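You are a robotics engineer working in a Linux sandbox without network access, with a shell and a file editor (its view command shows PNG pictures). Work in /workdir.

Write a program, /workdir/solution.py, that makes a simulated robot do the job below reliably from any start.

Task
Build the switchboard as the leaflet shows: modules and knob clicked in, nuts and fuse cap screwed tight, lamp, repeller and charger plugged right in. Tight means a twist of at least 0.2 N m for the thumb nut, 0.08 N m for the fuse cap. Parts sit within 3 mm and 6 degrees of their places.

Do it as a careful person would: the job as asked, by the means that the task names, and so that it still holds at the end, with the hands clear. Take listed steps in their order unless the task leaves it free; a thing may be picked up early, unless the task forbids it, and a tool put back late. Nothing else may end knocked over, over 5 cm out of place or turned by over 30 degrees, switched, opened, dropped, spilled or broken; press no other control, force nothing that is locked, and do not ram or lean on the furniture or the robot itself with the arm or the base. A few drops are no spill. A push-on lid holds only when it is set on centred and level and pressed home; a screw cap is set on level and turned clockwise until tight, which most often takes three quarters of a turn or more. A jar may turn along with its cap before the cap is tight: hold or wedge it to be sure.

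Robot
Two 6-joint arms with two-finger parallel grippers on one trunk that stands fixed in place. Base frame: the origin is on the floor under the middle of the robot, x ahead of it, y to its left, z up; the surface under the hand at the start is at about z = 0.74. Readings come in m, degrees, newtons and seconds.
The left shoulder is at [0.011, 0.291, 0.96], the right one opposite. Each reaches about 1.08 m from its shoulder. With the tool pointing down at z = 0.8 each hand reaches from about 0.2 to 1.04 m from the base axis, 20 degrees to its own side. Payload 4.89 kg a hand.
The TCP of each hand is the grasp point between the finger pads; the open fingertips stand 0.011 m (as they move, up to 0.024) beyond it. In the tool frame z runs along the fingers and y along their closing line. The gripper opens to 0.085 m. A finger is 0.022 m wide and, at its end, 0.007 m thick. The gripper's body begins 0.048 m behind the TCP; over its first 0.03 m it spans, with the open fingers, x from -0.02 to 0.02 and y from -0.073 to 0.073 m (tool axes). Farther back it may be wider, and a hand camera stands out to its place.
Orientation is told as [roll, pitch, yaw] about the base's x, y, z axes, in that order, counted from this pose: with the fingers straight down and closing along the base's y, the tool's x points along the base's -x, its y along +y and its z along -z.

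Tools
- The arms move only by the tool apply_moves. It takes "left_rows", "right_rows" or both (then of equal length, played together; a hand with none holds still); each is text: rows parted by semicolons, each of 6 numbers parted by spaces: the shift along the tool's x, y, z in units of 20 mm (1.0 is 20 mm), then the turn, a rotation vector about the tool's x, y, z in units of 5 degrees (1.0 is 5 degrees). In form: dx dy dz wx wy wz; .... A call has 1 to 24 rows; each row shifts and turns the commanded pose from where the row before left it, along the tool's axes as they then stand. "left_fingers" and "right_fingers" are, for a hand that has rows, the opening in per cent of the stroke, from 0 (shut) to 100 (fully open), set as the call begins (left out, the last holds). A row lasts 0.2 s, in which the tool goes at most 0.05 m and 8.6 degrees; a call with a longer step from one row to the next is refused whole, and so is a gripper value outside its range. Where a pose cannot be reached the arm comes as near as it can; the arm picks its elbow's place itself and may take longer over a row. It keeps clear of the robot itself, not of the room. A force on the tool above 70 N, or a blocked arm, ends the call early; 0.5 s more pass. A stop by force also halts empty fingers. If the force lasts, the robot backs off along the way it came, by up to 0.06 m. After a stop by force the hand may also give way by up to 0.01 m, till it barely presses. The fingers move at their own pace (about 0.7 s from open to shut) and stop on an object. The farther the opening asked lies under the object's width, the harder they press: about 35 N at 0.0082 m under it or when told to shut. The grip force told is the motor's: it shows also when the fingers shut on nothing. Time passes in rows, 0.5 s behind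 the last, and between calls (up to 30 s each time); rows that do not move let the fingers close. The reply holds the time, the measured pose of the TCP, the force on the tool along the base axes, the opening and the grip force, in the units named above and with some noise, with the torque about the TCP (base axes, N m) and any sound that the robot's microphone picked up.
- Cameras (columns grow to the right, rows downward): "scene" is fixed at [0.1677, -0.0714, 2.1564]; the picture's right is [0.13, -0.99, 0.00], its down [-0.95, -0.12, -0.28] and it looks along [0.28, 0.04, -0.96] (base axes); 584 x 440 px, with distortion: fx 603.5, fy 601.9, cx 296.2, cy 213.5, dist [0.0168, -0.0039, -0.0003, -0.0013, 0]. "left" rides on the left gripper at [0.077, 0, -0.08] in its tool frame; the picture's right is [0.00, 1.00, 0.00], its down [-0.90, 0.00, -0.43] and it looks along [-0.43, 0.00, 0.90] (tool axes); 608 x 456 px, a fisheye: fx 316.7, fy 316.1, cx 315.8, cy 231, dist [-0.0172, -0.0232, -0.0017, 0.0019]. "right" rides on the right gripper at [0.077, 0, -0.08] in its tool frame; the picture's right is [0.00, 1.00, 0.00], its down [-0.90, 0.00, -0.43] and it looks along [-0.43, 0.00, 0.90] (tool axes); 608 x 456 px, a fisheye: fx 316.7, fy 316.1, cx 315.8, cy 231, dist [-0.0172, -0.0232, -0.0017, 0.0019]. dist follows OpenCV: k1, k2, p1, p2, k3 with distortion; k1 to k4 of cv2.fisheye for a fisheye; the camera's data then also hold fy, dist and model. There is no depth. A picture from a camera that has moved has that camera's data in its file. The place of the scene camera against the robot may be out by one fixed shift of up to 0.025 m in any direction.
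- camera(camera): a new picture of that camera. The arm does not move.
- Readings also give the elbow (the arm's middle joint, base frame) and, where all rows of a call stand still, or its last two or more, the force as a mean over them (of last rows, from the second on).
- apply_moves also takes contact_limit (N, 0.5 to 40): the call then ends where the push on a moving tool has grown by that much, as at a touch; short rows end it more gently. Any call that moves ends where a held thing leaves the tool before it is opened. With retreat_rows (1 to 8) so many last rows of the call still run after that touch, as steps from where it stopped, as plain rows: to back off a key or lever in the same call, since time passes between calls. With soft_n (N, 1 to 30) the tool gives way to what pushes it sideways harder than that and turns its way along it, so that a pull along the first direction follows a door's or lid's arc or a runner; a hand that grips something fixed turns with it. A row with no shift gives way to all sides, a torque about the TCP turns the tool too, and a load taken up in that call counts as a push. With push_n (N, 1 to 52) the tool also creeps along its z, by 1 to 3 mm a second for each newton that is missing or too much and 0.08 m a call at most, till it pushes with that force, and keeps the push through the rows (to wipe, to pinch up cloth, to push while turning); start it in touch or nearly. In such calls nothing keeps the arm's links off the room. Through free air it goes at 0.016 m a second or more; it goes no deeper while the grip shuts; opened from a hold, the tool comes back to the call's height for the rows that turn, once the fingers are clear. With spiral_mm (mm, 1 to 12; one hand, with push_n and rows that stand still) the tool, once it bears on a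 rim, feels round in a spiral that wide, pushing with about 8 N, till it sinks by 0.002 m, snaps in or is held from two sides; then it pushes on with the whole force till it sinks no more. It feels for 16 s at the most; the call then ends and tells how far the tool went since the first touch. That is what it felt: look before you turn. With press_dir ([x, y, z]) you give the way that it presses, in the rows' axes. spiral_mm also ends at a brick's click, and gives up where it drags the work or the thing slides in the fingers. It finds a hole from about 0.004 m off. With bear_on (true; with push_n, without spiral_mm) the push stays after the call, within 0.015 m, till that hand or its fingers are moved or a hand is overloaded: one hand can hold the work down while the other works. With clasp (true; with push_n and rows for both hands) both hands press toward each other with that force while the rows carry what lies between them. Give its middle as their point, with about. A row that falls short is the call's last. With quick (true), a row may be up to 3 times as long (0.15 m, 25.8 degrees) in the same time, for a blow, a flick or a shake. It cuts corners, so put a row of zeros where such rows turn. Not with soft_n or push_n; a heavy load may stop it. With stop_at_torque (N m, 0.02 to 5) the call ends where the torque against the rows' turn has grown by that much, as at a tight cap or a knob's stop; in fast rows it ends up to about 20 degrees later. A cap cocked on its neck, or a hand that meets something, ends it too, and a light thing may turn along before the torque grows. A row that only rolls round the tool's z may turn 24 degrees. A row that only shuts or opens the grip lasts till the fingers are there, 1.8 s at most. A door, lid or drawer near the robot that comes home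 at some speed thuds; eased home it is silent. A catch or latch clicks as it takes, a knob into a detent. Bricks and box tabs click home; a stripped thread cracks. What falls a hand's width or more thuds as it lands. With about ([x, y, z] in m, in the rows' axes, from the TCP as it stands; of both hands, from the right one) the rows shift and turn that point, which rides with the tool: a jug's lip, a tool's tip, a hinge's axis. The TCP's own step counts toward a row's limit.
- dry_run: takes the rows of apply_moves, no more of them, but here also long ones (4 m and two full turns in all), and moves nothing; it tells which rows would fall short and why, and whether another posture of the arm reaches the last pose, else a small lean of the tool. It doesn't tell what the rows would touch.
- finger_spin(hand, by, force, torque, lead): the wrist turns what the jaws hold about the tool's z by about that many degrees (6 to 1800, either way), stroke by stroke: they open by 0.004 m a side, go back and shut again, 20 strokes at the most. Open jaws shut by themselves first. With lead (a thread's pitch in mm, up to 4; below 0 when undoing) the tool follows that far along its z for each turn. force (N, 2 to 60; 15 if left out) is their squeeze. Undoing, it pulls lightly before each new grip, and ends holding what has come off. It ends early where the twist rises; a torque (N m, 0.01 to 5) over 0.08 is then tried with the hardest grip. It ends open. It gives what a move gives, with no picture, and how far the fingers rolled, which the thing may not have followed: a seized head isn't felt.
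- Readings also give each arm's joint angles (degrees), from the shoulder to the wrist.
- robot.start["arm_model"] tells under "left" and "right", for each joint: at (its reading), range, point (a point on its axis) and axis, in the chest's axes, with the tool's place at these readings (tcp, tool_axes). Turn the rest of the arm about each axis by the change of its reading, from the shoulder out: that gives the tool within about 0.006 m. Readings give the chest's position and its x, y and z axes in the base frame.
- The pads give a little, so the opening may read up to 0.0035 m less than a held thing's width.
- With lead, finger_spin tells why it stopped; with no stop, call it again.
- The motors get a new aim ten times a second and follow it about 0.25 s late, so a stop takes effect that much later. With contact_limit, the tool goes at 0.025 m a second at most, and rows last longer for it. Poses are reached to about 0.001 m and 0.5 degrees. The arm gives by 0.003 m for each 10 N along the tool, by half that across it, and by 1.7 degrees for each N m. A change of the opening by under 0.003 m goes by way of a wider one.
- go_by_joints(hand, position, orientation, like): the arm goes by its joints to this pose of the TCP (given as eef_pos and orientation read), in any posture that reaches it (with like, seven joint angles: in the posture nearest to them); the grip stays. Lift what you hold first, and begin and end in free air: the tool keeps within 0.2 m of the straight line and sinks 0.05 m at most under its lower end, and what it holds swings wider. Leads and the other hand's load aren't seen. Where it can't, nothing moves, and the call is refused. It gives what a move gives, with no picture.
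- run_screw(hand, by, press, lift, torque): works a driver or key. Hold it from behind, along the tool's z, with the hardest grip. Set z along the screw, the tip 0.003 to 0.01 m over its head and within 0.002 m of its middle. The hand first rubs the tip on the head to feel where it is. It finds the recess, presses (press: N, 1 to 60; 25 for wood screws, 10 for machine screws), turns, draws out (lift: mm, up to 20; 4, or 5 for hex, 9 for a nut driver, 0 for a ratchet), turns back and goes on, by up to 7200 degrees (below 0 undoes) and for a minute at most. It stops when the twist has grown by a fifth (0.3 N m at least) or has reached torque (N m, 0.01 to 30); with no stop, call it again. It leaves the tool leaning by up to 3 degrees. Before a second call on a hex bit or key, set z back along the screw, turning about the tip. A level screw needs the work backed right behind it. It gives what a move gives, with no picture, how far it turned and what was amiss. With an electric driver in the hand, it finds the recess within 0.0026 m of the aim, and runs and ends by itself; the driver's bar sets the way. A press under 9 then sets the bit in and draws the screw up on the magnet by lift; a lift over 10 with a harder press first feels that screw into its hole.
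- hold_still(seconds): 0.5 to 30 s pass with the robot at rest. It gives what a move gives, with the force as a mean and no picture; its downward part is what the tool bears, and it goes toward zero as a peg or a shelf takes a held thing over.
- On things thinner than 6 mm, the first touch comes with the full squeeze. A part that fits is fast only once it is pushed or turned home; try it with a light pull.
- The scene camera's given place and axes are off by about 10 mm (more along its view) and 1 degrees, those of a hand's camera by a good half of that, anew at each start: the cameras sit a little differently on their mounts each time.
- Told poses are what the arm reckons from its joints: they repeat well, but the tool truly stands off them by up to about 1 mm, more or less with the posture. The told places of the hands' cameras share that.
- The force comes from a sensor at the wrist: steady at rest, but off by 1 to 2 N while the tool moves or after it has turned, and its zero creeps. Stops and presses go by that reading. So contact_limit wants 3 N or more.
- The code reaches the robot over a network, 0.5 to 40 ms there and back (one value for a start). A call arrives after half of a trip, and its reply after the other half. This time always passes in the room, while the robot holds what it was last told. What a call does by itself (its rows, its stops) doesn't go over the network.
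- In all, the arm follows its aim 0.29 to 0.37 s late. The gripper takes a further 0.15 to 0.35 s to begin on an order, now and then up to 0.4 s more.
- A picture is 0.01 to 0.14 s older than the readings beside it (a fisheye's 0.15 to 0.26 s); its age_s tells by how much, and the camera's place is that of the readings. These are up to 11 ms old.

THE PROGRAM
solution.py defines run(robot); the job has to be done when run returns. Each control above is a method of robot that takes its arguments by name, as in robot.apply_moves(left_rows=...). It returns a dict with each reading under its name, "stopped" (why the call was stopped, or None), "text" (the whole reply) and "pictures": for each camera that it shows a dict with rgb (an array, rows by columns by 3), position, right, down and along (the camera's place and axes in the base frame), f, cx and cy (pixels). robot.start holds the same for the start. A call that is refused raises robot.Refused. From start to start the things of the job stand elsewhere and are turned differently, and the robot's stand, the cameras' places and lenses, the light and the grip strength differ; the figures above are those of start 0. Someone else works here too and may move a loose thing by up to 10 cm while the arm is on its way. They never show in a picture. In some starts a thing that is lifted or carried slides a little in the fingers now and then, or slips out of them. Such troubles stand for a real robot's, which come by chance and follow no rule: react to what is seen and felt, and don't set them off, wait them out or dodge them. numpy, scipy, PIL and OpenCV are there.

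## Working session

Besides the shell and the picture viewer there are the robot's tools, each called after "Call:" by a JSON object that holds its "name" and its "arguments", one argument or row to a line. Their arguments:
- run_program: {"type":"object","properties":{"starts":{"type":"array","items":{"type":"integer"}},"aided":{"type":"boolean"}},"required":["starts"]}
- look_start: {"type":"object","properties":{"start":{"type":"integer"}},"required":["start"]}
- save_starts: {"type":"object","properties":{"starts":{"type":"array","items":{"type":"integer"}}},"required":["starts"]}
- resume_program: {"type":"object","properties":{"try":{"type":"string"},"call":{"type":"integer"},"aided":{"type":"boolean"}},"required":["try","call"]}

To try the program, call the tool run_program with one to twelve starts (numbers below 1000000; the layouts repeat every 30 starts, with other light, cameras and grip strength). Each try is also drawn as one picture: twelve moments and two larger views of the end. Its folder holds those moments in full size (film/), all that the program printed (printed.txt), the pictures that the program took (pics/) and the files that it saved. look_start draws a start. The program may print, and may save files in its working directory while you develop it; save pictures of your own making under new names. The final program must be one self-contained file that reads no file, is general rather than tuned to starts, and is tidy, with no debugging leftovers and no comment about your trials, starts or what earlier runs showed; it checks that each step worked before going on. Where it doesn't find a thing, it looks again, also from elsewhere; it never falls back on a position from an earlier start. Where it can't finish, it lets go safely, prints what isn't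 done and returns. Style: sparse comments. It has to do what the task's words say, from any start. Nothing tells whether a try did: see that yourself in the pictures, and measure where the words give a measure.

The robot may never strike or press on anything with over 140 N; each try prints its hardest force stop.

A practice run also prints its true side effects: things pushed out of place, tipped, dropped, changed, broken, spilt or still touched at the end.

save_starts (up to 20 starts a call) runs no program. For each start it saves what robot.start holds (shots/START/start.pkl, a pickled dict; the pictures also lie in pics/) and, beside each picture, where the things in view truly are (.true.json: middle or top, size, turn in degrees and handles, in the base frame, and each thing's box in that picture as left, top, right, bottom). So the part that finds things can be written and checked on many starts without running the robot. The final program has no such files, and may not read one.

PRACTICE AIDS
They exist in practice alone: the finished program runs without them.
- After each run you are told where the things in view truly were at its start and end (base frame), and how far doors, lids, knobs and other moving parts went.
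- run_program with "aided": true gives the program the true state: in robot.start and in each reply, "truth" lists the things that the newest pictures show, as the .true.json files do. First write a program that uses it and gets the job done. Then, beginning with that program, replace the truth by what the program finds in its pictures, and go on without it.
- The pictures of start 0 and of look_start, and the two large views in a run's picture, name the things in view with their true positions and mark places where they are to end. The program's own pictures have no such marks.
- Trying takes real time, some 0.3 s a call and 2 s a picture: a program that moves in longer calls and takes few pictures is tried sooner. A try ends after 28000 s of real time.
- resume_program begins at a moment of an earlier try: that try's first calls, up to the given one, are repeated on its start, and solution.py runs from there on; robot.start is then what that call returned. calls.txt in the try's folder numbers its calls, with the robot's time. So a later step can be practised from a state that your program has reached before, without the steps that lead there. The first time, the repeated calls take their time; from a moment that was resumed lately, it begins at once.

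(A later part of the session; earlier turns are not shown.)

```bash
cd /workdir && cat src/d_arm.py src/e_plan.py
```

```text
# ---------------------------------------------------------------- arms

DOWN = pose(np.diag([-1.0, 1.0, -1.0]))
LENS_AXIS = unit(np.array([-0.4304, 0, 0.9026]))
MOUNT = pose(np.array([EY, np.cross(LENS_AXIS, EY), LENS_AXIS]).T, (0.07697, 0, -0.0797))
STROKE = 85.3


def tool_at(point, yaw=0.0, lean=0.0):
    """A tool pose; lean tips the fingers toward the way that yaw faces."""
    return shift(*point) @ turn(EZ, yaw) @ turn(EY, -lean) @ DOWN


def camera_at(point, yaw, dip):
    """The tool pose that puts the camera at point, looking dip degrees below the horizon."""
    return tool_at(point, yaw, 64.5 - dip) @ shift(*-MOUNT[:3, 3])


def camera_on(target, distance, yaw, dip):
    return camera_at(target, yaw, dip) @ shift(*-distance * LENS_AXIS)


def split_lean(T):
    axis = np.cross(-EZ, T[:3, 2])
    lean = unit(axis) * np.radians(angle(-EZ, T[:3, 2]))
    return lean, heading(rotation(-lean) @ -T[:3, 0])


class Arm:
    def __init__(self, robot, name):
        self.robot, self.name = robot, name
        model = robot.start['arm_model'][name]
        points = np.array(model['point']) + robot.start['chest position']
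        side = np.array(model['axis'][1])
        flat = points - np.outer((points - points[0]) @ side, side)
        self.base = points[0]
        self.offsets = (points[[3, 4, 6]] - points[0]) @ side
        self.upper, self.fore = norm(flat[3] - flat[1]), norm(flat[4] - flat[3])
        self.wrist = abs((points[6] - points[5]) @ model['axis'][5])
        self.hand = abs((np.array(model['tcp']) - model['point'][5]) @ model['axis'][6])
        self.white = np.full(3, 120.0)
        self.held = self.hold = self.taken_from = self.lost = None
        self.clicks, self.clicked = 0, False
        self.read(robot.start)
        picture = robot.start['pictures'][name]
        axes = Rotation.from_matrix(np.array([picture['right'], picture['down'], picture['along']]).T)
        self.mount = inverse(self.tool) @ pose(axes.as_matrix(), picture['position'])
        self.aim = self.tool.copy()

    def read(self, reply):
        self.reply = reply
        angles = Rotation.from_euler('xyz', reply[self.name + '_orientation'], degrees=True)
        self.tool = pose(angles.as_matrix(), reply[self.name + '_eef_pos']) @ DOWN
        self.width = reply[self.name + '_grip_width'] / MM
        self.roll = reply[self.name + '_joint angles'][6]
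        for sound in re.findall('snap|click|pop', ' '.join(re.findall('heard:.*', reply['text']))):
            self.clicks += -1 if sound == 'pop' else 1
            self.clicked |= sound != 'pop'
        return reply

    def look(self):
        return View(self.robot.camera(camera=self.name)['pictures'][self.name], self)

    def posture(self, T):
        """The wrist's roll and balls (x, y, z, radius) round the arm's links, or None if out of reach."""
        z = T[:3, 2]
        wrist = T[:3, 3] - self.hand * z
        span = wrist - self.base
        if norm(span[:2]) < 0.25:
            return None
        a = np.arctan2(span[1], span[0]) - np.arcsin(self.offsets[2] / norm(span[:2]))
        ahead, side = np.array([np.cos(a), np.sin(a), 0]), np.array([-np.sin(a), np.cos(a), 0])
        axis = unit(np.cross(z, side))
        end = wrist - self.wrist * axis - self.offsets[2] * side
        reach = norm(end - self.base)
        if not 0.17 < reach < self.upper + self.fore - 0.006 or abs(z @ side) > 0.9:
            return None
        rise = np.arcsin((end - self.base)[2] / reach) + np.arccos(
            (self.upper ** 2 + reach ** 2 - self.fore ** 2) / (2 * self.upper * reach))
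        elbow = self.base + self.upper * (np.cos(rise) * ahead + np.sin(rise) * EZ)
        outward = -np.sign(self.offsets[2]) * side
        balls = [(*wrist - 0.02 * z, 0.056), (*wrist - (self.wrist + 0.02) * axis, 0.056),
                 (*end + 0.012 * outward, 0.056), (*(elbow + end) / 2, 0.045), (*elbow, 0.062)]
        return np.degrees(np.arctan2(np.cross(axis, T[:3, 0]) @ z, -axis @ T[:3, 0])), np.array(balls)

    def drawn_in(self, T):
        """A pose, shifted a little if it is just too far or too near for the arm."""
        inward = unit((self.base - T[:3, 3] + self.hand * T[:3, 2]) * (1, 1, 0))
        shifted = (shift(*mm * MM * inward) @ T for mm in sorted(range(-60, 61, 2), key=abs))
        return next(filter(self.posture, shifted), T)

    def send(self, path, opening=None, **options):
        """Plays a list of poses, one a row. Tells whether it got through without a stop."""
        if opening is not None:
            options[self.name + '_fingers'] = float(np.clip(100 * opening / STROKE, 0, 100))
        for first in range(0, len(path), 24):
            poses = [self.aim] + path[first:first + 24]
            steps = [inverse(a) @ b for a, b in zip(poses, poses[1:])]
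            rows = [np.r_[s[:3, 3] / 0.02, np.degrees(rotvec(s)) / 5] for s in steps]
            options[self.name + '_rows'] = ';'.join(' '.join(f'{v:.6f}' for v in row) for row in rows)
            stopped = self.read(self.robot.apply_moves(**options))['stopped'] or ''
            self.aim = poses[-1]
            if "row's line" in stopped:
                line = poses[-1][:3, 3] - poses[0][:3, 3]
                share = (self.tool - poses[0])[:3, 3] @ line / max(line @ line, 1e-9)
                self.aim = blend(poses[0], poses[-1], np.clip(share, 0, 1))
                if gap(self.aim, self.tool)[0] > 2 * MM or gap(self.aim, self.tool)[1] > 1:
                    self.aim = self.tool.copy()
            elif stopped or 'the measured one' in self.reply['text']:
                self.aim = self.tool.copy()
            if self.held and (self.width < 3 or 'left the tool' in stopped):
                self.held, self.lost = None, self.held
                raise Trouble(f'the {self.lost.kind.name} slipped out')
            if stopped:
                return False
        return True

    @staticmethod
    def line(start, goal, step=0.04):
        distance, degrees = gap(start, goal)
        count = int(max(distance / step, degrees / 8)) + 1
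        return [blend(start, goal, (i + 1) / count) for i in range(count)]

    def sweep(self, start, goal, step=0.04):
        """Like line, but the wrist turns the way that its range allows."""
        (lean_a, yaw_a), (lean_b, yaw_b) = split_lean(start), split_lean(goal)
        change = wrap(yaw_b - yaw_a)
        ends = self.posture(start), self.posture(goal)
        if ends[0] and ends[1]:
            change += 360 * round((ends[1][0] - ends[0][0] - change) / 360)
        degrees = abs(change) + np.degrees(norm(lean_b - lean_a))
        count = int(max(gap(start, goal)[0] / step, degrees / 8.4)) + 1
        return [pose(rotation(lean_a + s * (lean_b - lean_a)), start[:3, 3] + s * (goal - start)[:3, 3])
                @ turn(EZ, yaw_a + s * change) @ DOWN for s in np.arange(1, count + 1) / count]

    def move(self, goal, step=0.02, opening=None, **options):
        return self.send(self.line(self.aim, goal, step), opening, **options)

    def rest(self):
        """A yielding call, after which the commanded pose is the measured one."""
        self.send([self.aim], soft_n=30)
        self.aim = self.tool.copy()

    def settle(self, goal):
        """Calls move the tool by whole mm and half degrees; this takes the nearest such step to goal."""
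        self.rest()
        for _ in range(2):
            miss = inverse(self.tool) @ goal
            if np.abs(miss[:3, 3]).max() > 0.6 * MM or np.degrees(np.abs(rotvec(miss))).max() > 0.35:
                self.send(self.line(self.aim, goal, 0.004) + [goal], soft_n=30)
                self.aim = self.tool.copy()

    def fingers(self, opening):
        self.send([self.aim] * 3, opening)

    def lift(self, mm):
        self.aim = self.tool.copy()
        if not self.move(self.drawn_in(up(self.aim, mm)), 0.008):
            raise Trouble(self.reply['stopped'])
        self.aim = self.tool.copy()

    def press(self, force, turn_by=0, **options):
        path = self.line(self.aim, self.aim @ turn(EZ, turn_by))
        self.send(path + path[-1:] * 4, push_n=force, press_dir=(-self.aim[2, :3]).tolist(), **options)
        self.aim = self.tool.copy()

    def spin(self, by, force, torque):
        """Screws down what the fingers hold. Gives the twist that stopped it, or 0."""
        reply = self.read(self.robot.finger_spin(hand=self.name, by=by, force=force, torque=torque, lead=1))
        self.aim, stopped = self.tool.copy(), reply['stopped'] or ''
        slipped = re.search(r'about ([\d.]+) N m', stopped)
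        return float(slipped[1]) if slipped else torque * ('torque asked' in stopped)


# ---------------------------------------------------------------- room to move

@functools.cache
def hand_balls(width, slack):
    """Balls (x, y, z, radius) that fill the hand as it opens from width by slack a side, with some to spare."""
    balls = []
    for opening in {width, min(width + 2 * slack, STROKE), min(width + 3.4 * slack, STROKE)}:
        for i, solid in enumerate(gripper(opening).solids[:None if opening == width else 10]):
            pitch, radius = (3.5, 0.4) if i in (0, 1, 2, 6) else (7, 2.5) if i < 11 else (11, 5)
            points = np.r_[Shape([solid]).skin(pitch * MM)[0], solid.corners]
            points[:, 0] *= 1 + 0.5 * slack * MM / np.abs(points[:, 0]).max()
            balls.append(np.c_[points, np.full(len(points), radius * MM)])
    return np.concatenate(balls)


def moved(T, balls):
    return np.c_[apply(T, balls[:, :3]), balls[:, 3]]


def lean_cost(T):
    return (np.degrees(np.arccos(np.clip(-T[..., 2, 2], -1, 1))) / 55) ** 2 + (T[..., 2, 1] / 0.4) ** 2


def roll_cost(posture):
    return (posture[0] / 250) ** 2


LYING = [turn(axis, side * 90) for axis in (EY, EX) for side in SIDES]
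Plan = collections.namedtuple('Plan', 'cost grasp slack place leaving_slack')


class Grasp:
    """A tool pose in a thing's own frame, with the fingertips depth mm beyond the origin of T."""

    def __init__(self, T, depth, width, cost):
        self.width, self.cost = width, cost
        self.pose = T @ shift(z=(depth - finger_tip(width)) * MM)


@functools.cache
def grasps(kind, to_fit):
    """The ways to take a thing; to_fit leaves those that also do for fitting it."""
    if kind is GRID:
        return [Grasp(tool_at((x * MM, y * MM, 0), yaw + half), 1, width, cost) for half in (0, 180)
                for x, y, yaw, width, cost in ((0, 27, 90, 50, 0.0), (39, 0, 0, 27, 0.3), (48, 0, 0, 27, 0.4))]
    if kind is COVER:
        return [Grasp(tool_at(12.5 * MM * EZ, yaw), 0, 8, 0) for yaw in (0, 180)]
    size_x, size_y, z0, z1, tips = kind.block
    found = [Grasp(tool_at(tips * MM * EZ, yaw), 0, size_x if yaw % 180 else size_y, 0)
             for yaw in range(0, 360, 90 if kind.period else 15)]
    if to_fit and kind in (NUT, CAP):
        return found
    most = 180 if not to_fit else 60 if kind in (FUSE, *PLUGS) else 20
    middle = shift(z=(z0 + z1) / 2 * MM)
    pinch = functools.partial(pinches, to_fit=to_fit, thin=kind is FUSE)
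    for yaw in range(0, 360, 90 if kind.period else 30):
        length, width = (size_y, size_x) if yaw % 180 else (size_x, size_y)
        found += pinch(middle @ turn(EZ, yaw), length * bool(kind.period), width, z1 - z0,
                       most if kind.period or yaw % 180 == 0 else 20)
    if not to_fit and kind in (NUT, KNOB, CAP):
        for yaw in range(0, 360, 30):
            found += pinch(middle @ turn(EX, 180) @ turn(EZ, yaw), 0, size_x, z1 - z0, 20)
    if not to_fit and kind in (FUSE, KNOB, CAP, *PLUGS):
        length = round(np.ptp(kind.shape.corners[:, 2]) / MM)
        for side in SIDES:
            found += pinch(shift(*kind.shape.centre) @ turn(EX, 90 * side), 6, length, 6, 180, cost=0.8)
    return found


def pinches(middle, length, width, height, most, to_fit, thin, cost=0.0):
    """Leaning grasps on two faces of this length and height. Those that sway only do for shifting a thing."""
    face = np.array([(x * length, 0, z * height) for x, z in itertools.product(np.linspace(-0.5, 0.5, 9), repeat=2)])
    depths = (10, 7, 4, 1.5, -1) + (-3, -4) * thin + (-5,) * (not to_fit)
    offsets = (0,) + (length / 4, -length / 4) * (length > 30 and not to_fit)
    rises = (0, 8, -8, 16, -16) if thin and not to_fit else (0, 8) if height > 20 else (0,)
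    for lean, offset, rise in itertools.product(range(-most, min(most + 1, 180), 10), offsets, rises):
        on_pad = apply(inverse(tool_at((offset, 0, rise), 0, lean)), face)
        T = middle @ tool_at((offset * MM, 0, rise * MM), 0, lean)
        for depth in depths:
            share = np.mean((np.abs(on_pad[:, 0]) < 11) & (on_pad[:, 2] < depth))
            if share > 0.13:
                total = cost + 0.3 / share + (abs(offset) + abs(rise)) / 20
                yield Grasp(T, depth, width, total)
                for sway in (-14, -7, 7, 14) if not (to_fit or offset or rise) and 1 < depth < 10 else ():
                    yield Grasp(T @ turn(EX, sway), depth, width + 2, total + 0.3 + abs(sway) / 20)


@functools.lru_cache(1)
def joined(parts):
    solids = [Solid(apply(np.reshape(seat, (4, 4)), s.corners) / MM, s.colour, pitch=4, faint=s.faint)
              for kind, seat in parts for s in kind.shape.solids]
    return Kind('box', CREAM, solids, 360)


class Bench:
    """What is known to stand on the bench and round it. tried lists the grasps used in the present step."""

    def __init__(self):
        self.things, self.tried = [], []
        self.low = np.array([0.2, -0.7])

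    @property
    def high(self):
        return self.low + BENCH_SIZE

    def but(self, *things):
        return [t for t in self.things if t not in things]

    def the(self, kind):
        return next((t for t in self.things if t.kind is kind), None)

    def loose(self):
        return [t for t in self.things if t.seat is None and t.kind not in (TRAY, LEAFLET)]

    def missing(self):
        return collections.Counter(s.kind for s in STEPS) - collections.Counter(t.kind for t in self.things)

    def over_box(self, thing):
        return (np.abs(apply(inverse(self.the(BOX).pose), thing.centre)) < BOX.shape.corners.max(0))[:2].all()

    def assembly(self):
        fitted = tuple((t.kind, tuple(t.seat.flat)) for t in self.things if t.seat is not None)
        return Thing(joined(fitted), self.the(BOX).pose)

    def move_box(self, T):
        for thing in self.things:
            if thing.seat is not None:
                thing.pose = T @ thing.seat

    def clearance(self, balls, things, enough=0.03):
        """How far balls keep off the bench, the things, and the walls behind its far and right edges."""
        points, radii = balls[:, :3], balls[:, 3]
        least = min(enough, (np.minimum.reduce([points[:, 2] - BENCH_Z, points[:, 1] - self.low[1] + 0.015,
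                                                self.high[0] + 0.015 - points[:, 0]]) - radii).min())
        low, high = points.min(0), points.max(0)
        for thing in things:
            apart = norm(thing.centre.clip(low, high) - thing.centre) - thing.shape.radius - radii.max()
            if least > max(apart, -2 * MM):
                local = apply(inverse(thing.pose), points)
                near = (np.maximum(thing.shape.corners.min(0) - local, local - thing.shape.corners.max(0)).max(1)
                        < radii + least)
                if near.any():
                    least = min(least, (thing.shape.distance(local[near]) - radii[near]).min())
        return least

    def strain(self, arm, T, balls, things, margin=0.0):
        """How awkward a tool pose is, or None where the arm can't take it."""
        posture = arm.posture(T)
        if not posture or abs(posture[0]) > 162:
            return None
        if any(self.clearance(b, things, margin + MM) <= margin for b in (posture[1], moved(T, balls))):
            return None
        return roll_cost(posture)

    def ways(self, arm, T, width, slacks, things, margin=0.0):
        """The strain and the widest slack with which the hand gets down to a pose."""
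        best = None
        for i, slack in reversed(list(enumerate(slacks))):
            balls = hand_balls(width, slack)
            strain = self.strain(arm, T, balls, things, margin)
            if strain is None or any(self.strain(arm, up(T, z), balls, things, margin) is None for z in (15, 40)):
                break
            best = strain + 0.25 * i ** 2, slack
        return best

    def best_place(self, arm, grasp, places, things):
        """The cost, the place and the slack with which a grasped thing is best let go."""
        tools = [place @ grasp.pose for place in places]
        options = sorted((lean_cost(T) + roll_cost(posture), i) for i, T in enumerate(tools)
                         if T[2, 2] < 0 and (posture := arm.posture(T)))
        best = (np.inf, None, None)
        for cost, i in options:
            if cost + 0.01 < best[0] and (way := self.ways(arm, tools[i], grasp.width, (3, 1.6), things)):
                best = min(best, (lean_cost(tools[i]) + way[0], places[i], way[1]), key=lambda b: b[0])
        return best

    def plans(self, arm, thing, starts, places, to_fit):
        """For each pose that a thing may start from, the best way to one of the places, or None."""
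        others, choices = self.but(thing), grasps(thing.kind, to_fit)
        leaving = functools.cache(lambda grasp: self.best_place(arm, grasp, places, others))
        poses = np.array([g.pose for g in choices])
        own = np.array([g.cost + 0.25 * self.tried[:-1].count(g) for g in choices])
        least = own + lean_cost(np.array(places)[:, None] @ poses).min(0)
        for start in starts:
            best, costs = Plan(6.0, *[None] * 4), least + lean_cost(start @ poses)
            for i in np.argsort(costs):
                grasp, T = choices[i], start @ poses[i]
                if costs[i] + 0.05 < best.cost and (way := self.ways(arm, T, grasp.width, (6, 4, 2.5, 1.5), others)):
                    cost, place, slack = leaving(grasp)
                    cost += own[i] + lean_cost(T) + way[0]
                    if cost < best.cost:
                        best = Plan(cost, grasp, way[1], place, slack)
            yield best if best.grasp else None

    def plan(self, arm, thing, places, to_fit):
        return next(self.plans(arm, thing, [thing.pose], places, to_fit)) if places else None

    def stops(self, arm, thing, rests):
        """Poses in which a thing can be set down on the freest flat spot before an arm."""
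        others = self.but(thing)
        handy = np.array([arm.base[0] + 0.55, 0.8 * arm.base[1], BENCH_Z])
        spots = on_ground(others, handy + plane(*[np.arange(-0.22, 0.23, 0.01)] * 2, 0).reshape(-1, 3))
        room = np.minimum(np.abs(beyond_tray(others, spots)) * 2, (spots[:, 1] - self.low[1]) / 2.5)
        for other in others:
            local = apply(inverse(other.pose), spots + 0.01 * EZ)
            for solid in other.shape.solids[other.kind is TRAY:]:
                room = np.minimum(room, solid.distance(local) * (0.6 if other.kind in (BOX, LEAFLET) else 1))
        spot = spots[(room.clip(0, 0.08) - 0.08 * norm(spots - handy)).argmax()]
        poses = [turn(EZ, yaw) @ rest @ shift(*-thing.shape.centre) for rest in rests for yaw in range(0, 360, 30)]
        return [shift(*spot - EZ * Thing(thing.kind, T).foot) @ T for T in poses]

    def detour(self, arm, thing, places):
        """A way to set a thing down so that it is easier to bring to one of the places."""
        lying = self.stops(arm, thing, LYING if thing.kind.period else LYING[:2])
        if thing.kind in (FUSE, *PLUGS):
            costs = np.array([p.cost if p else np.inf for p in self.plans(arm, thing, lying, places, True)])
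            good = [T for T, cost in zip(lying, costs) if cost < costs.min() + 0.6]
        else:
            good = self.stops(arm, thing, [np.eye(4)])
        return self.plan(arm, thing, good, False) or self.plan(arm, thing, lying, False)

    def aside(self, arm, thing):
        for rests in LYING if thing.kind in PLUGS else [np.eye(4)], [*LYING, turn(EX, 180)]:
            if plan := self.plan(arm, thing, self.stops(arm, thing, rests), False):
                return plan

    def refuge(self, arm):
        """A place and a slack for setting down what an arm holds, as it lies in the fingers."""
        thing, grasp = arm.held, Grasp(inverse(arm.hold), finger_tip(round(arm.width)), round(arm.width), 0)
        choices = [] if thing.kind.large else [LYING] if thing.kind in PLUGS else [[np.eye(4)], LYING]
        for rests in choices:
            _, place, slack = self.best_place(arm, grasp, self.stops(arm, thing, rests), self.but(thing))
            if slack:
                return place, slack
        return arm.taken_from, 3

    def route(self, arm, goal, opening):
        balls = hand_balls(round(max(arm.width, opening)), 0)
        if arm.held:
            skin = apply(arm.hold, arm.held.kind.skin[::3])
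            balls = np.r_[balls, np.c_[skin, np.full(len(skin), 2 * MM)]]
        things, step = self.but(arm.held), 0.03 if arm.held else 0.04
        middle = tool_at((arm.base[0] + 0.5, arm.base[1] * 0.7, BENCH_Z))
        for stops, height in itertools.product(([], [middle]), BENCH_Z + np.arange(0.09, 0.3, 0.03)):
            high = [arm.drawn_in(shift(z=max(0, height - moved(T, balls)[:, 2].min())) @ T)
                    for T in (arm.aim, *stops, goal)]
            across = [arm.drawn_in(T) for a, b in zip(high, high[1:]) for T in arm.sweep(a, b, step)]
            if all((p := arm.posture(T)) and self.clearance(p[1], things) > 0
                   and self.clearance(moved(T, balls), things) > 0.01 for T in across):
                return arm.line(arm.aim, high[0], 0.025) + across + arm.line(high[-1], goal, 0.025)
        raise Trouble('no clear way for the arm')
```

```bash
cd /workdir && cat src/f_look.py src/g_job.py
```

```text
# ---------------------------------------------------------------- looking round

LEFT_STATIONS = [camera_at((x, y, BENCH_Z + 0.35), 0, 78) for x, y in ((0.62, 0), (0.62, 0.32), (0.4, 0.32), (0.4, 0))]
RIGHT_STATIONS = [camera_at((x, y, BENCH_Z + 0.29), 0, 76 if x < 0.7 else 68)
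                  for x, y in ((0.36, -0.4), (0.55, -0.4), (0.74, -0.4), (0.74, -0.2), (0.55, -0.2), (0.36, -0.2))]


class Lookout:
    """Takes the hand cameras round and keeps the knowledge of the bench up to date."""

    def __init__(self, robot):
        self.robot, self.bench = robot, Bench()
        self.left, self.right = Arm(robot, 'left'), Arm(robot, 'right')
        self.doubts, self.struck_out, self.phantoms = [], [], []
        self.box_in_doubt, self.noted, self.bar = False, None, GOOD_MATCH

    def go(self, arm, goal, opening=None):
        for _ in range(2):
            if not arm.send(self.bench.route(arm, goal, opening or 0) + [goal] * 2, opening):
                raise Trouble(arm.reply['stopped'])
            arm.aim = arm.tool.copy()
            if gap(arm.tool, goal)[0] < 6 * MM:
                return
        raise Trouble('the arm fell short')

    def look_from(self, arm, T):
        self.go(arm, T, STROKE)
        return arm.look()

    def park(self, arm):
        self.go(arm, tool_at((0.4, 0.5 if arm is self.left else -0.34, 1.05)))

    def viewpoint(self, arm, point, yaws, distance):
        balls = hand_balls(round(STROKE), 0)
        for extra, yaw, dip in itertools.product((0, 0.02, 0.05, 0.09), yaws, (60, 48, 75, 38)):
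            T = camera_on(point, distance + extra, yaw, dip)
            if (moved(T, balls)[:, 2].min() > BENCH_Z + 0.085
                    and self.bench.strain(arm, T, balls, self.bench.things, 0.012) is not None):
                return T, yaw
        raise Trouble('no place to look from')

    def viewpoints(self, arm, point, distance):
        ahead = heading(point - arm.base)
        first, yaw = self.viewpoint(arm, point, ahead + np.array([45, 0, 90, -30, -60]), distance)
        second, _ = self.viewpoint(arm, point, yaw + np.array([-90, -70, -120, 90, -45, 45]), distance)
        return first, second

    def look_at(self, arm, point, distance):
        return [self.look_from(arm, T) for T in self.viewpoints(arm, point, distance)]

    def calibrate(self, arm, views):
        """Finds how the camera sits on the hand, from the box seen from three sides."""
        case = self.bench.the(BOX)
        ahead = heading(case.centre - arm.base)
        for yaws in ((-90, -60, -30), (0, -15, 15), (90, 60, 30)):
            views = [self.look_from(arm, self.viewpoint(arm, case.centre, ahead + np.array(yaws), 0.23)[0])] + views
        for reaches in ((12, 8, 5, 3), (3, 3)):
            start = on_bench(case.pose)
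            case.pose, support = fit(case.shape, start, views, (3, 3, 0.3, 0.1, 0.1, 2), reaches, mount=True)
            find_fingers(views)
            tell_from_twin(case, views, [])
        case.pose = on_bench(case.pose)
        return support > 0.5

    def scan(self, arm, stations, earlier=None):
        bench, mount = self.bench, arm.mount
        for offset in (shift(), shift(0.08, -0.04, 0.07), shift(0.03, 0.06, 0.03)):
            with contextlib.suppress(Trouble):
                arm.mount = mount
                views = [self.look_from(arm, offset @ T) for T in stations]
                find_fingers(views)
                arm.white = bench_colour(views)
                if earlier:
                    bench.low = bench_corner(earlier + views, bench.low)
                else:
                    bench.things = [find_leaflet(views)]
                    bench.things += find([BOX], views, bench.things, bench.low, bench.high)
                if bench.the(BOX) and self.calibrate(arm, views):
                    self.park(arm)
                    return views
        raise Trouble('there is no good sight of the box')

    def survey(self):
        def found(kinds, views):
            return find(kinds, views, bench.things, bench.low, bench.high)

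        bench = self.bench
        wide = self.scan(self.left, LEFT_STATIONS)
        near = self.scan(self.right, RIGHT_STATIONS, wide)
        bench.things += found([COVER, GRID], wide)
        higher = [up(T, 60) for T in RIGHT_STATIONS]
        bench.things += found([TRAY], near) or found([TRAY], self.scan(self.right, higher, wide))
        bench.things += found([step.kind for step in STEPS if not step.kind.large], near)

    def review(self, arm, point):
        """Looks round a point: strikes out what is gone from there and looks for what is missing."""
        bench, large = self.bench, arm is self.left
        views = self.look_at(arm, np.r_[point[:2], BENCH_Z], 0.36 if large else 0.29)
        for thing in bench.loose():
            seen = best_views(views, thing.centre, 2)
            if thing.kind.large == large and len(seen) == 2 and norm((thing.centre - point)[:2]) < 0.15:
                if judge(thing, seen, bench.but(thing))[1] < 0.15:
                    bench.things.remove(thing)
        low, high = np.clip(around(point), bench.low, bench.high)
        for any_way in (False, True):
            wanted = [kind for kind in bench.missing().elements() if kind.large == large]
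            bench.things += find(wanted, views, bench.things + self.phantoms, low, high, any_way, self.bar)

    def note_box(self, arm):
        """Keeps views of the box as it is now, so as to tell later what has come to lie on it."""
        case = self.bench.the(BOX)
        views = self.look_at(arm, case.centre, 0.36 if arm is self.left else 0.27)
        self.sight_box(views)
        self.noted = views, case.pose

    def search_box(self, arm, step):
        """Looks for a step's part on the box and close by it."""
        bench, case = self.bench, self.bench.the(BOX)
        unsure = [t for t in bench.loose() if t.kind is step.kind and bench.over_box(t)]
        bench.things = bench.but(*unsure)
        if bench.missing()[step.kind]:
            earlier, then = self.noted
            views = [self.look_from(arm, case.pose @ inverse(then) @ view.tool) for view in earlier]
            if not step.kind.large:
                self.sight_box(views)
            views = [Change(view, before, case.pose @ inverse(then)) for view, before in zip(views, earlier)]
            hints = [t.pose for t in unsure] + [up(case.pose @ seat_of(step), step.entry * s) for s in (0, 0.5, 1)]
            if thing := find_fallen(step.kind, views, bench.things, *around(case.centre), hints):
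                bench.things.insert(0, thing)

    def strike_out(self, thing):
        """Gives up a thing's place. What fails twice at one spot only looks like it from afar."""
        self.bench.things.remove(thing)
        self.doubts.append(thing.centre)
        again = any(norm(t.centre - thing.centre) < 0.01 for t in self.struck_out)
        (self.phantoms if again else self.struck_out).append(thing)

    def study(self, arm, thing):
        """Looks closely at a thing from two sides. Gives the views, or None if it isn't there."""
        others, spot = self.bench.but(thing), thing.centre
        try:
            views = self.look_at(arm, spot, 0.24 if thing.kind.large else 0.19)
        except Trouble:
            return self.strike_out(thing)
        grounded = not self.bench.over_box(thing)
        if grounded and thing.kind is FUSE and thing.tilt > 20:
            thing.pose = [*find_fuse(views, others, *around(spot, 0.05)), thing][0].pose
        rivals = [refine(thing, views, others)]
        if grounded and thing.kind is not FUSE:
            masks = {view: unexplained(view, others) for view in views}
            search = [thing.kind], views, masks, others, [on_ground(others, spot, thing.foot - BENCH_Z)]
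            span = 0.06 if thing.kind.large else 0.015
            rivals += guesses(*search, span)
            if max(rivals, key=lambda t: t.merit).support < 0.55:
                rivals += guesses(*search, span, True)
        if not (rivals := plausible(rivals, self.bar)):
            return self.strike_out(thing)
        thing.pose = rivals[0].pose
        if thing.kind in (KNOB, CAP) and 50 < thing.tilt < 130:
            for end in heading(thing.pose[:3, 2]) + np.array([0, 180]):
                with contextlib.suppress(Trouble):
                    T, _ = self.viewpoint(arm, thing.centre, (end, end - 35, end + 35), 0.19)
                    views.append(self.look_from(arm, T))
        tell_from_twin(thing, views, others)
        thing.square_up(self.bench.the(BOX))
        if thing.kind is FUSE:
            thing.pose = shift(z=np.clip(on_ground(others, thing.centre)[2] - thing.foot, 0, 2 * MM)) @ thing.pose
        return views

    def locate(self, arm, kind):
        side = np.sign(arm.base[1])
        places = [self.bench.the(BOX).centre, *plane((0.6, 0.4, 0.8), side * np.array([0.25, 0.45, 0.05, -0.15]),
                                                     BENCH_Z).transpose(1, 0, 2).reshape(-1, 3)]
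        for _ in range(30):
            thing = next((t for t in self.bench.loose() if t.kind is kind), None)
            if self.doubts or (places and not thing):
                with contextlib.suppress(Trouble):
                    self.review(arm, (self.doubts or places).pop(0))
            elif thing and (views := self.study(arm, thing)):
                return thing, views
        self.phantoms, self.bar = [], FAIR_MATCH
        raise Trouble(f'the {kind.name} is not to be found')

    def sight_box(self, views, *in_front):
        whole = self.bench.assembly()
        T, support = fit(whole.shape, whole.pose, views, (3, 3, 1, 0.01, 0.01, 1), (12, 8, 5, 3), in_front)
        self.box_in_doubt = support < 0.35
        if self.box_in_doubt:
            raise Trouble('the box is not where it was')
        self.bench.move_box(T)

    def find_box(self, arm):
        bench, whole = self.bench, self.bench.assembly()
        views = self.look_at(arm, whole.centre, 0.38)
        others = [t for t in bench.things if t.seat is None]
        for found in find([whole.kind], views, others, *around(whole.centre)):
            bench.move_box(on_bench(found.pose))
        self.sight_box(self.look_at(arm, bench.the(BOX).centre, 0.26))


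# ---------------------------------------------------------------- the job

# The squeeze (N), the twist to ask for and the least that will do (N m).
TIGHTEN = {NUT: (40, 0.32, 0.23), CAP: (22, 0.16, 0.11)}
TOUCH, FEEL, HOME = 4, 8, 24  # N
SLIDES_IN = {FUSE: 6}  # mm


def entered(step, height):
    return height < (4 if step.kind.large else step.entry - 2) * MM


def begun(step, thing, place):
    turned = gap(thing.pose, place)[1] if thing.kind.period else thing.tilt
    off = (thing.pose - place)[:3, 3]
    return norm(off[:2]) < 2.5 * MM and turned < 8 and entered(step, off[2]) and off[2] < 8 * MM


class Job(Lookout):
    def __init__(self, robot):
        super().__init__(robot)
        self.done = {}

    def grip(self, arm, thing, plan, views):
        grasp, before = plan.grasp, thing.pose
        self.bench.tried.append(grasp)
        self.go(arm, up(before @ grasp.pose, 35), grasp.width + 2 * plan.slack)
        view, others = arm.look(), self.bench.but(thing)
        last = refine(copy.copy(thing), [view], others, (8, 5, 3), (3, 3, 0.5, 1, 1, 5))
        if last.support + max(last.likeness, 0) / 3 < 0.33 or norm(last.centre - thing.centre) > 4 * MM:
            raise Trouble(f'the {thing.kind.name} has moved')
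        refine(thing, views + [view] * 2, others, (5, 3))
        thing.square_up(self.bench.the(BOX))
        if gap(before, thing.pose)[1] > 8 or not arm.posture(thing.pose @ grasp.pose):
            thing.pose = shift(*thing.centre - apply(before, thing.shape.centre)) @ before
        T = thing.pose @ grasp.pose
        arm.settle(up(T, 28))
        arm.move(T, contact_limit=6)
        if gap(arm.tool, T)[0] > 3 * MM:
            raise Trouble('something is in the way of the fingers')
        arm.fingers(0)
        if abs(arm.width - grasp.width) > 4:
            raise Trouble(f'the fingers missed the {thing.kind.name}')
        off = inverse(arm.tool) @ T
        arm.held, arm.hold = thing, pose(rotation(rotvec(off) * EY), off[:3, 3] * (1, 0, 1)) @ inverse(grasp.pose)
        arm.taken_from = thing.pose

    def let_go(self, arm, slack):
        arm.held = None
        arm.fingers(arm.width + 2 * slack)
        arm.rest()
        arm.lift(55)

    def set_down(self, arm, place, slack):
        thing = arm.held
        arm.lift(30)
        self.go(arm, up(place, 40) @ inverse(arm.hold))
        arm.move(up(arm.aim, -47), 0.003, contact_limit=3.5)
        thing.pose = arm.tool @ arm.hold
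        self.let_go(arm, slack)

    def check_hold(self, arm, view, trust):
        """Measures how the part lies in the fingers: as it was taken, sunk a little, or slid any way."""
        thing, start = arm.held, arm.tool @ arm.hold
        firm = fit(thing.shape, start, [view], (0.4, 0.3, 0.1, 0.05, 0.1, 0.1), (8, 5, 3), axes=arm.tool)
        sunk = fit(thing.shape, start, [view], (0.1, 0.1, 5, 0.1, 0.1, 0.1), (14, 8, 5, 3))
        slid = fit(thing.shape, start, [view], (5, 0.3, 5, 0.05, 8, 0.1), (24, 14, 8, 5, 3), axes=arm.tool)
        (thing.pose, support), _ = max((firm, 0), (sunk, 0.025), (slid, trust), key=lambda f: f[0][1] - f[1])
        arm.hold = inverse(arm.tool) @ thing.pose
        if support < 0.3 and thing.kind is not FUSE:
            raise Trouble(f'the {thing.kind.name} lies askew in the fingers')

    def take_aim(self, arm, step, seat, trust):
        """Holds the part over its seat and looks at both. Gives the pose where it belongs."""
        bench, host = self.bench, self.bench.the(step.host)
        arm.lift(30)
        self.go(arm, up(bench.the(BOX).pose @ seat, step.entry + 12) @ inverse(arm.hold))
        view = arm.look()
        self.check_hold(arm, view, trust)
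        self.sight_box([view], arm.held)
        local = inverse(host.seat) @ seat
        mouth = host.shape.near(up(local, step.entry)[:3, 3], step.kind.shape.radius + 0.02)
        seen, _ = fit(mouth, host.pose, [view], (0.5, 0.5, 0.05, 0.01, 0.01, 0.1), (4, 3), bench.but(host))
        play = ((seen - host.pose) @ local)[:2, 3].clip(-0.7 * MM, 0.7 * MM)
        return shift(*play) @ host.pose @ local

    def insert(self, arm, step, place):
        """Lowers the part and feels it into its seat. Tells whether it has entered."""
        def height():
            return 0 if arm.clicked else (arm.tool @ arm.hold - place)[2, 3]

        arm.settle(up(place, step.entry + 5) @ inverse(arm.hold))
        arm.clicked = False
        arm.move(up(arm.aim, -step.entry - 9), 0.003, contact_limit=TOUCH)
        if height() > min(step.entry / 2, 6) * MM:
            arm.press(FEEL, spiral_mm=4)
        guided = 'two sides' in (arm.reply['stopped'] or '')
        return entered(step, height() - guided * 1.5 * MM)

    def bring_in(self, arm, step, seat):
        thing = arm.held
        for trust in (0.1 if step.kind.large else 0.2, 0.1, 0.1):
            place = self.take_aim(arm, step, seat, trust)
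            lowest = up(place, SLIDES_IN.get(step.kind, 0) + 2) @ inverse(arm.hold)
            if not self.bench.ways(arm, lowest, round(arm.width), [1], self.bench.but(thing), -MM):
                raise Trouble(f'the {thing.kind.name} has slid too far in the fingers')
            if self.insert(arm, step, place):
                return
        raise Trouble(f'the {thing.kind.name} does not go in')

    def tighten(self, arm, kind, place):
        def spin(by, force, torque):
            twist = arm.spin(by, force, torque)
            arm.move(tool_at((*arm.tool[:2, 3], level), split_lean(arm.tool)[1]))
            return twist

        arm.held = None
        squeeze, ample, least = TIGHTEN[kind]
        level = up(place @ grasps(kind, True)[0].pose, 2)[2, 3]
        for _ in range(5):
            if spin(800, 15, 0.08) and any(spin(45, squeeze, torque) >= least for torque in (ample, ample, least)):
                return
        raise Trouble(f'the {kind.name} does not come tight')

    def prod(self, arm, thing):
        """Presses on top of a part with the shut fingertips, if they can get at it."""
        tips = Grasp(tool_at(thing.shape.corners[:, 2].max() * EZ), 0, 0, 0)
        turns = [thing.pose @ turn(EZ, yaw) for yaw in range(0, 360, 90)]
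        _, place, slack = self.bench.best_place(arm, tips, turns, self.bench.but(thing))
        if slack:
            arm.fingers(0)
            self.go(arm, up(place @ tips.pose, 25))
            arm.move(up(arm.aim, -30), 0.003, contact_limit=TOUCH)
            if gap(arm.tool, place @ tips.pose)[0] < 12 * MM:
                arm.press(HOME + 4)
            arm.lift(40)

    def clicks_owed(self, *parts):
        """How many catches, of the fitted parts and these, have not been heard to take, or have let go since."""
        return sum(t.kind in CLICKING for t in (*parts, *self.done.values())) - self.left.clicks - self.right.clicks

    def press_home(self, arm, thing):
        """Presses a part, then those round it, while clicks are owed. Tells whether the part itself is fast."""
        def loose():
            return thing.kind in CLICKING and not arm.clicked and self.clicks_owed(thing) > 0

        for part in sorted((thing, *self.done.values()), key=lambda t: norm(t.centre - thing.centre)):
            if part.kind in (*CLICKING, CAP) and self.clicks_owed(thing) > (part is not thing and loose()):
                self.prod(arm, part)
        return not loose()

    def sits(self, thing, seat, views):
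        self.sight_box(views, thing)
        if thing.kind is FUSE:
            return all(holds_fuse(self.bench.the(FUSE_MODULE), view) for view in views)
        due, others = Thing(thing.kind, self.bench.the(BOX).pose @ seat), self.bench.but(thing)
        seen = refine(copy.copy(due), views, others, (12, 8, 5, 3), (0.05, 0.05, 1, 1, 1, 1))
        if thing.kind is GRID:
            tell_from_twin(seen, views, others)
        off = (seen.centre - due.centre) / MM
        return seen.support > 0.3 and off[2] < 2.2 and norm(off) < 4 and gap(seen.pose, due.pose)[1] < 5

    def accept(self, arm, step, thing, seat):
        view = arm.look()
        if self.press_home(arm, thing) and (self.sits(thing, seat, [view])
                                            or self.sits(thing, seat, self.look_at(arm, thing.centre, 0.22))):
            thing.pose, thing.seat, self.done[step] = self.bench.the(BOX).pose @ seat, seat, thing
        return step in self.done

    def fuse_fell_in(self, arm, step):
        bench, case, seat = self.bench, self.bench.the(BOX), seat_of(step)
        fuse = Thing(FUSE, case.pose @ seat)
        if self.sits(fuse, seat, self.look_at(arm, case.centre, 0.27)):
            bench.things = [*bench.but(bench.the(FUSE)), fuse]
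            fuse.seat, self.done[step] = seat, fuse
        return step in self.done

    def fit_in(self, arm, step, plan):
        thing, case = arm.held, self.bench.the(BOX)
        seat = min(step.kind.alike(seat_of(step)), key=lambda T: gap(case.pose @ T, plan.place)[1])
        on_thread = step.kind in TIGHTEN and begun(step, thing, case.pose @ seat)
        if not on_thread:
            self.bring_in(arm, step, seat)
        if step.kind in TIGHTEN:
            if not on_thread or (thing.pose - case.pose @ seat)[2, 3] > 3 * MM:
                arm.press(FEEL)
                arm.press(5, turn_by=min(120, 165 - arm.roll))
                arm.rest()
            thing.pose = case.pose @ seat
            self.tighten(arm, step.kind, thing.pose)
        elif step.kind is not FUSE:
            arm.press(FEEL if step.kind.large else HOME)
        thing.pose = case.pose @ seat
        self.let_go(arm, plan.leaving_slack if arm.held else 0)
        if not self.accept(arm, step, thing, seat):
            raise Trouble(f'the {thing.kind.name} is not home in its seat')

    def attempt(self, arm, step):
        bench, case = self.bench, self.bench.the(BOX)
        if self.box_in_doubt:
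            self.find_box(arm)
        if not self.noted:
            self.note_box(arm)
        elif step.kind is FUSE and self.fuse_fell_in(arm, step):
            return
        else:
            self.search_box(arm, step)
        thing, views = self.locate(arm, step.kind)
        places = step.kind.alike(up(case.pose @ seat_of(step), SLIDES_IN.get(step.kind, 0)))
        if entered_seats := [s for s in step.kind.alike(seat_of(step)) if begun(step, thing, case.pose @ s)]:
            if step.kind not in TIGHTEN and self.accept(arm, step, thing, entered_seats[0]):
                return
            places = [thing.pose]
        if plan := bench.plan(arm, thing, places, True):
            self.grip(arm, thing, plan, views)
            self.fit_in(arm, step, plan)
        elif plan := not (entered_seats or step.kind.large) and bench.detour(arm, thing, places):
            self.grip(arm, thing, plan, views)
            self.set_down(arm, plan.place, plan.leaving_slack)
        else:
            bench.things.append(bench.things.pop(bench.things.index(thing)))
            self.make_room(arm, thing)

    def make_room(self, arm, thing):
        """Sets aside the nearest loose neighbour of a thing, or else the thing itself."""
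        bench = self.bench
        for other in sorted(bench.loose(), key=lambda t: norm(t.centre - thing.centre))[1:] + [thing]:
            if norm(other.centre - thing.centre) < 0.1 and not other.kind.large and (views := self.study(arm, other)):
                if plan := bench.aside(arm, other):
                    self.grip(arm, other, plan, views)
                    return self.set_down(arm, plan.place, plan.leaving_slack)
        raise Trouble(f'the {thing.kind.name} cannot be taken')

    def recover(self, arm):
        with contextlib.suppress(Trouble):
            if arm.held:
                self.set_down(arm, *self.bench.refuge(arm))
                return
        if arm.held:
            with contextlib.suppress(Trouble):
                arm.move(up(arm.tool, -150), 0.004, contact_limit=TOUCH)
                arm.held.pose = arm.tool @ arm.hold
        if arm.lost:
            self.bench.things.remove(arm.lost)
            self.doubts += [arm.tool[:3, 3], arm.taken_from[:3, 3]]
            arm.lost = None
        with contextlib.suppress(Trouble):
            self.let_go(arm, 3)

    def carry_out(self, arm, step):
        self.noted, self.bar, self.bench.tried, arm.clicked = None, GOOD_MATCH, [], False
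        for _ in range(14):
            trouble = f'the {step.kind.name} cannot be brought upright'
            try:
                self.attempt(arm, step)
            except (Trouble, self.robot.Refused) as error:
                trouble = error
                self.recover(arm)
            if step in self.done:
                return
        raise Trouble(trouble)

    def inspect(self):
        """Looks the board over, and counts as not done what has come out of its seat."""
        views = self.look_at(self.right, self.bench.the(COVER).centre, 0.25)
        for step, thing in list(self.done.items()):
            if step.kind in (NUT, KNOB, CAP, *PLUGS) and not self.sits(thing, thing.seat, views):
                self.done.pop(step).seat = None

    def work(self):
        to_do = [step for step in STEPS if step not in self.done]
        for arm, steps in itertools.groupby(to_do, lambda s: self.left if s.kind.large else self.right):
            for step in steps:
                self.carry_out(arm, step)
            if len(self.done) == len(STEPS):
                self.inspect()
            self.park(arm)

    def build(self):
        self.survey()
        for _ in range(2):
            self.work()


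def run(robot):
    job = Job(robot)
    try:
        job.build()
    except (Trouble, robot.Refused) as trouble:
        print(f'Stopped: {trouble}')
        for arm in (job.left, job.right):
            with contextlib.suppress(Trouble, robot.Refused):
                job.park(arm)
    left_over = [step.kind.name for step in STEPS if step not in job.done]
    print('Not fitted: ' + ', '.join(left_over) if left_over else 'All parts are fitted.')
    if job.clicks_owed() > 0:
        print(f'{job.clicks_owed()} of the fitted parts may not be clicked in.')
```

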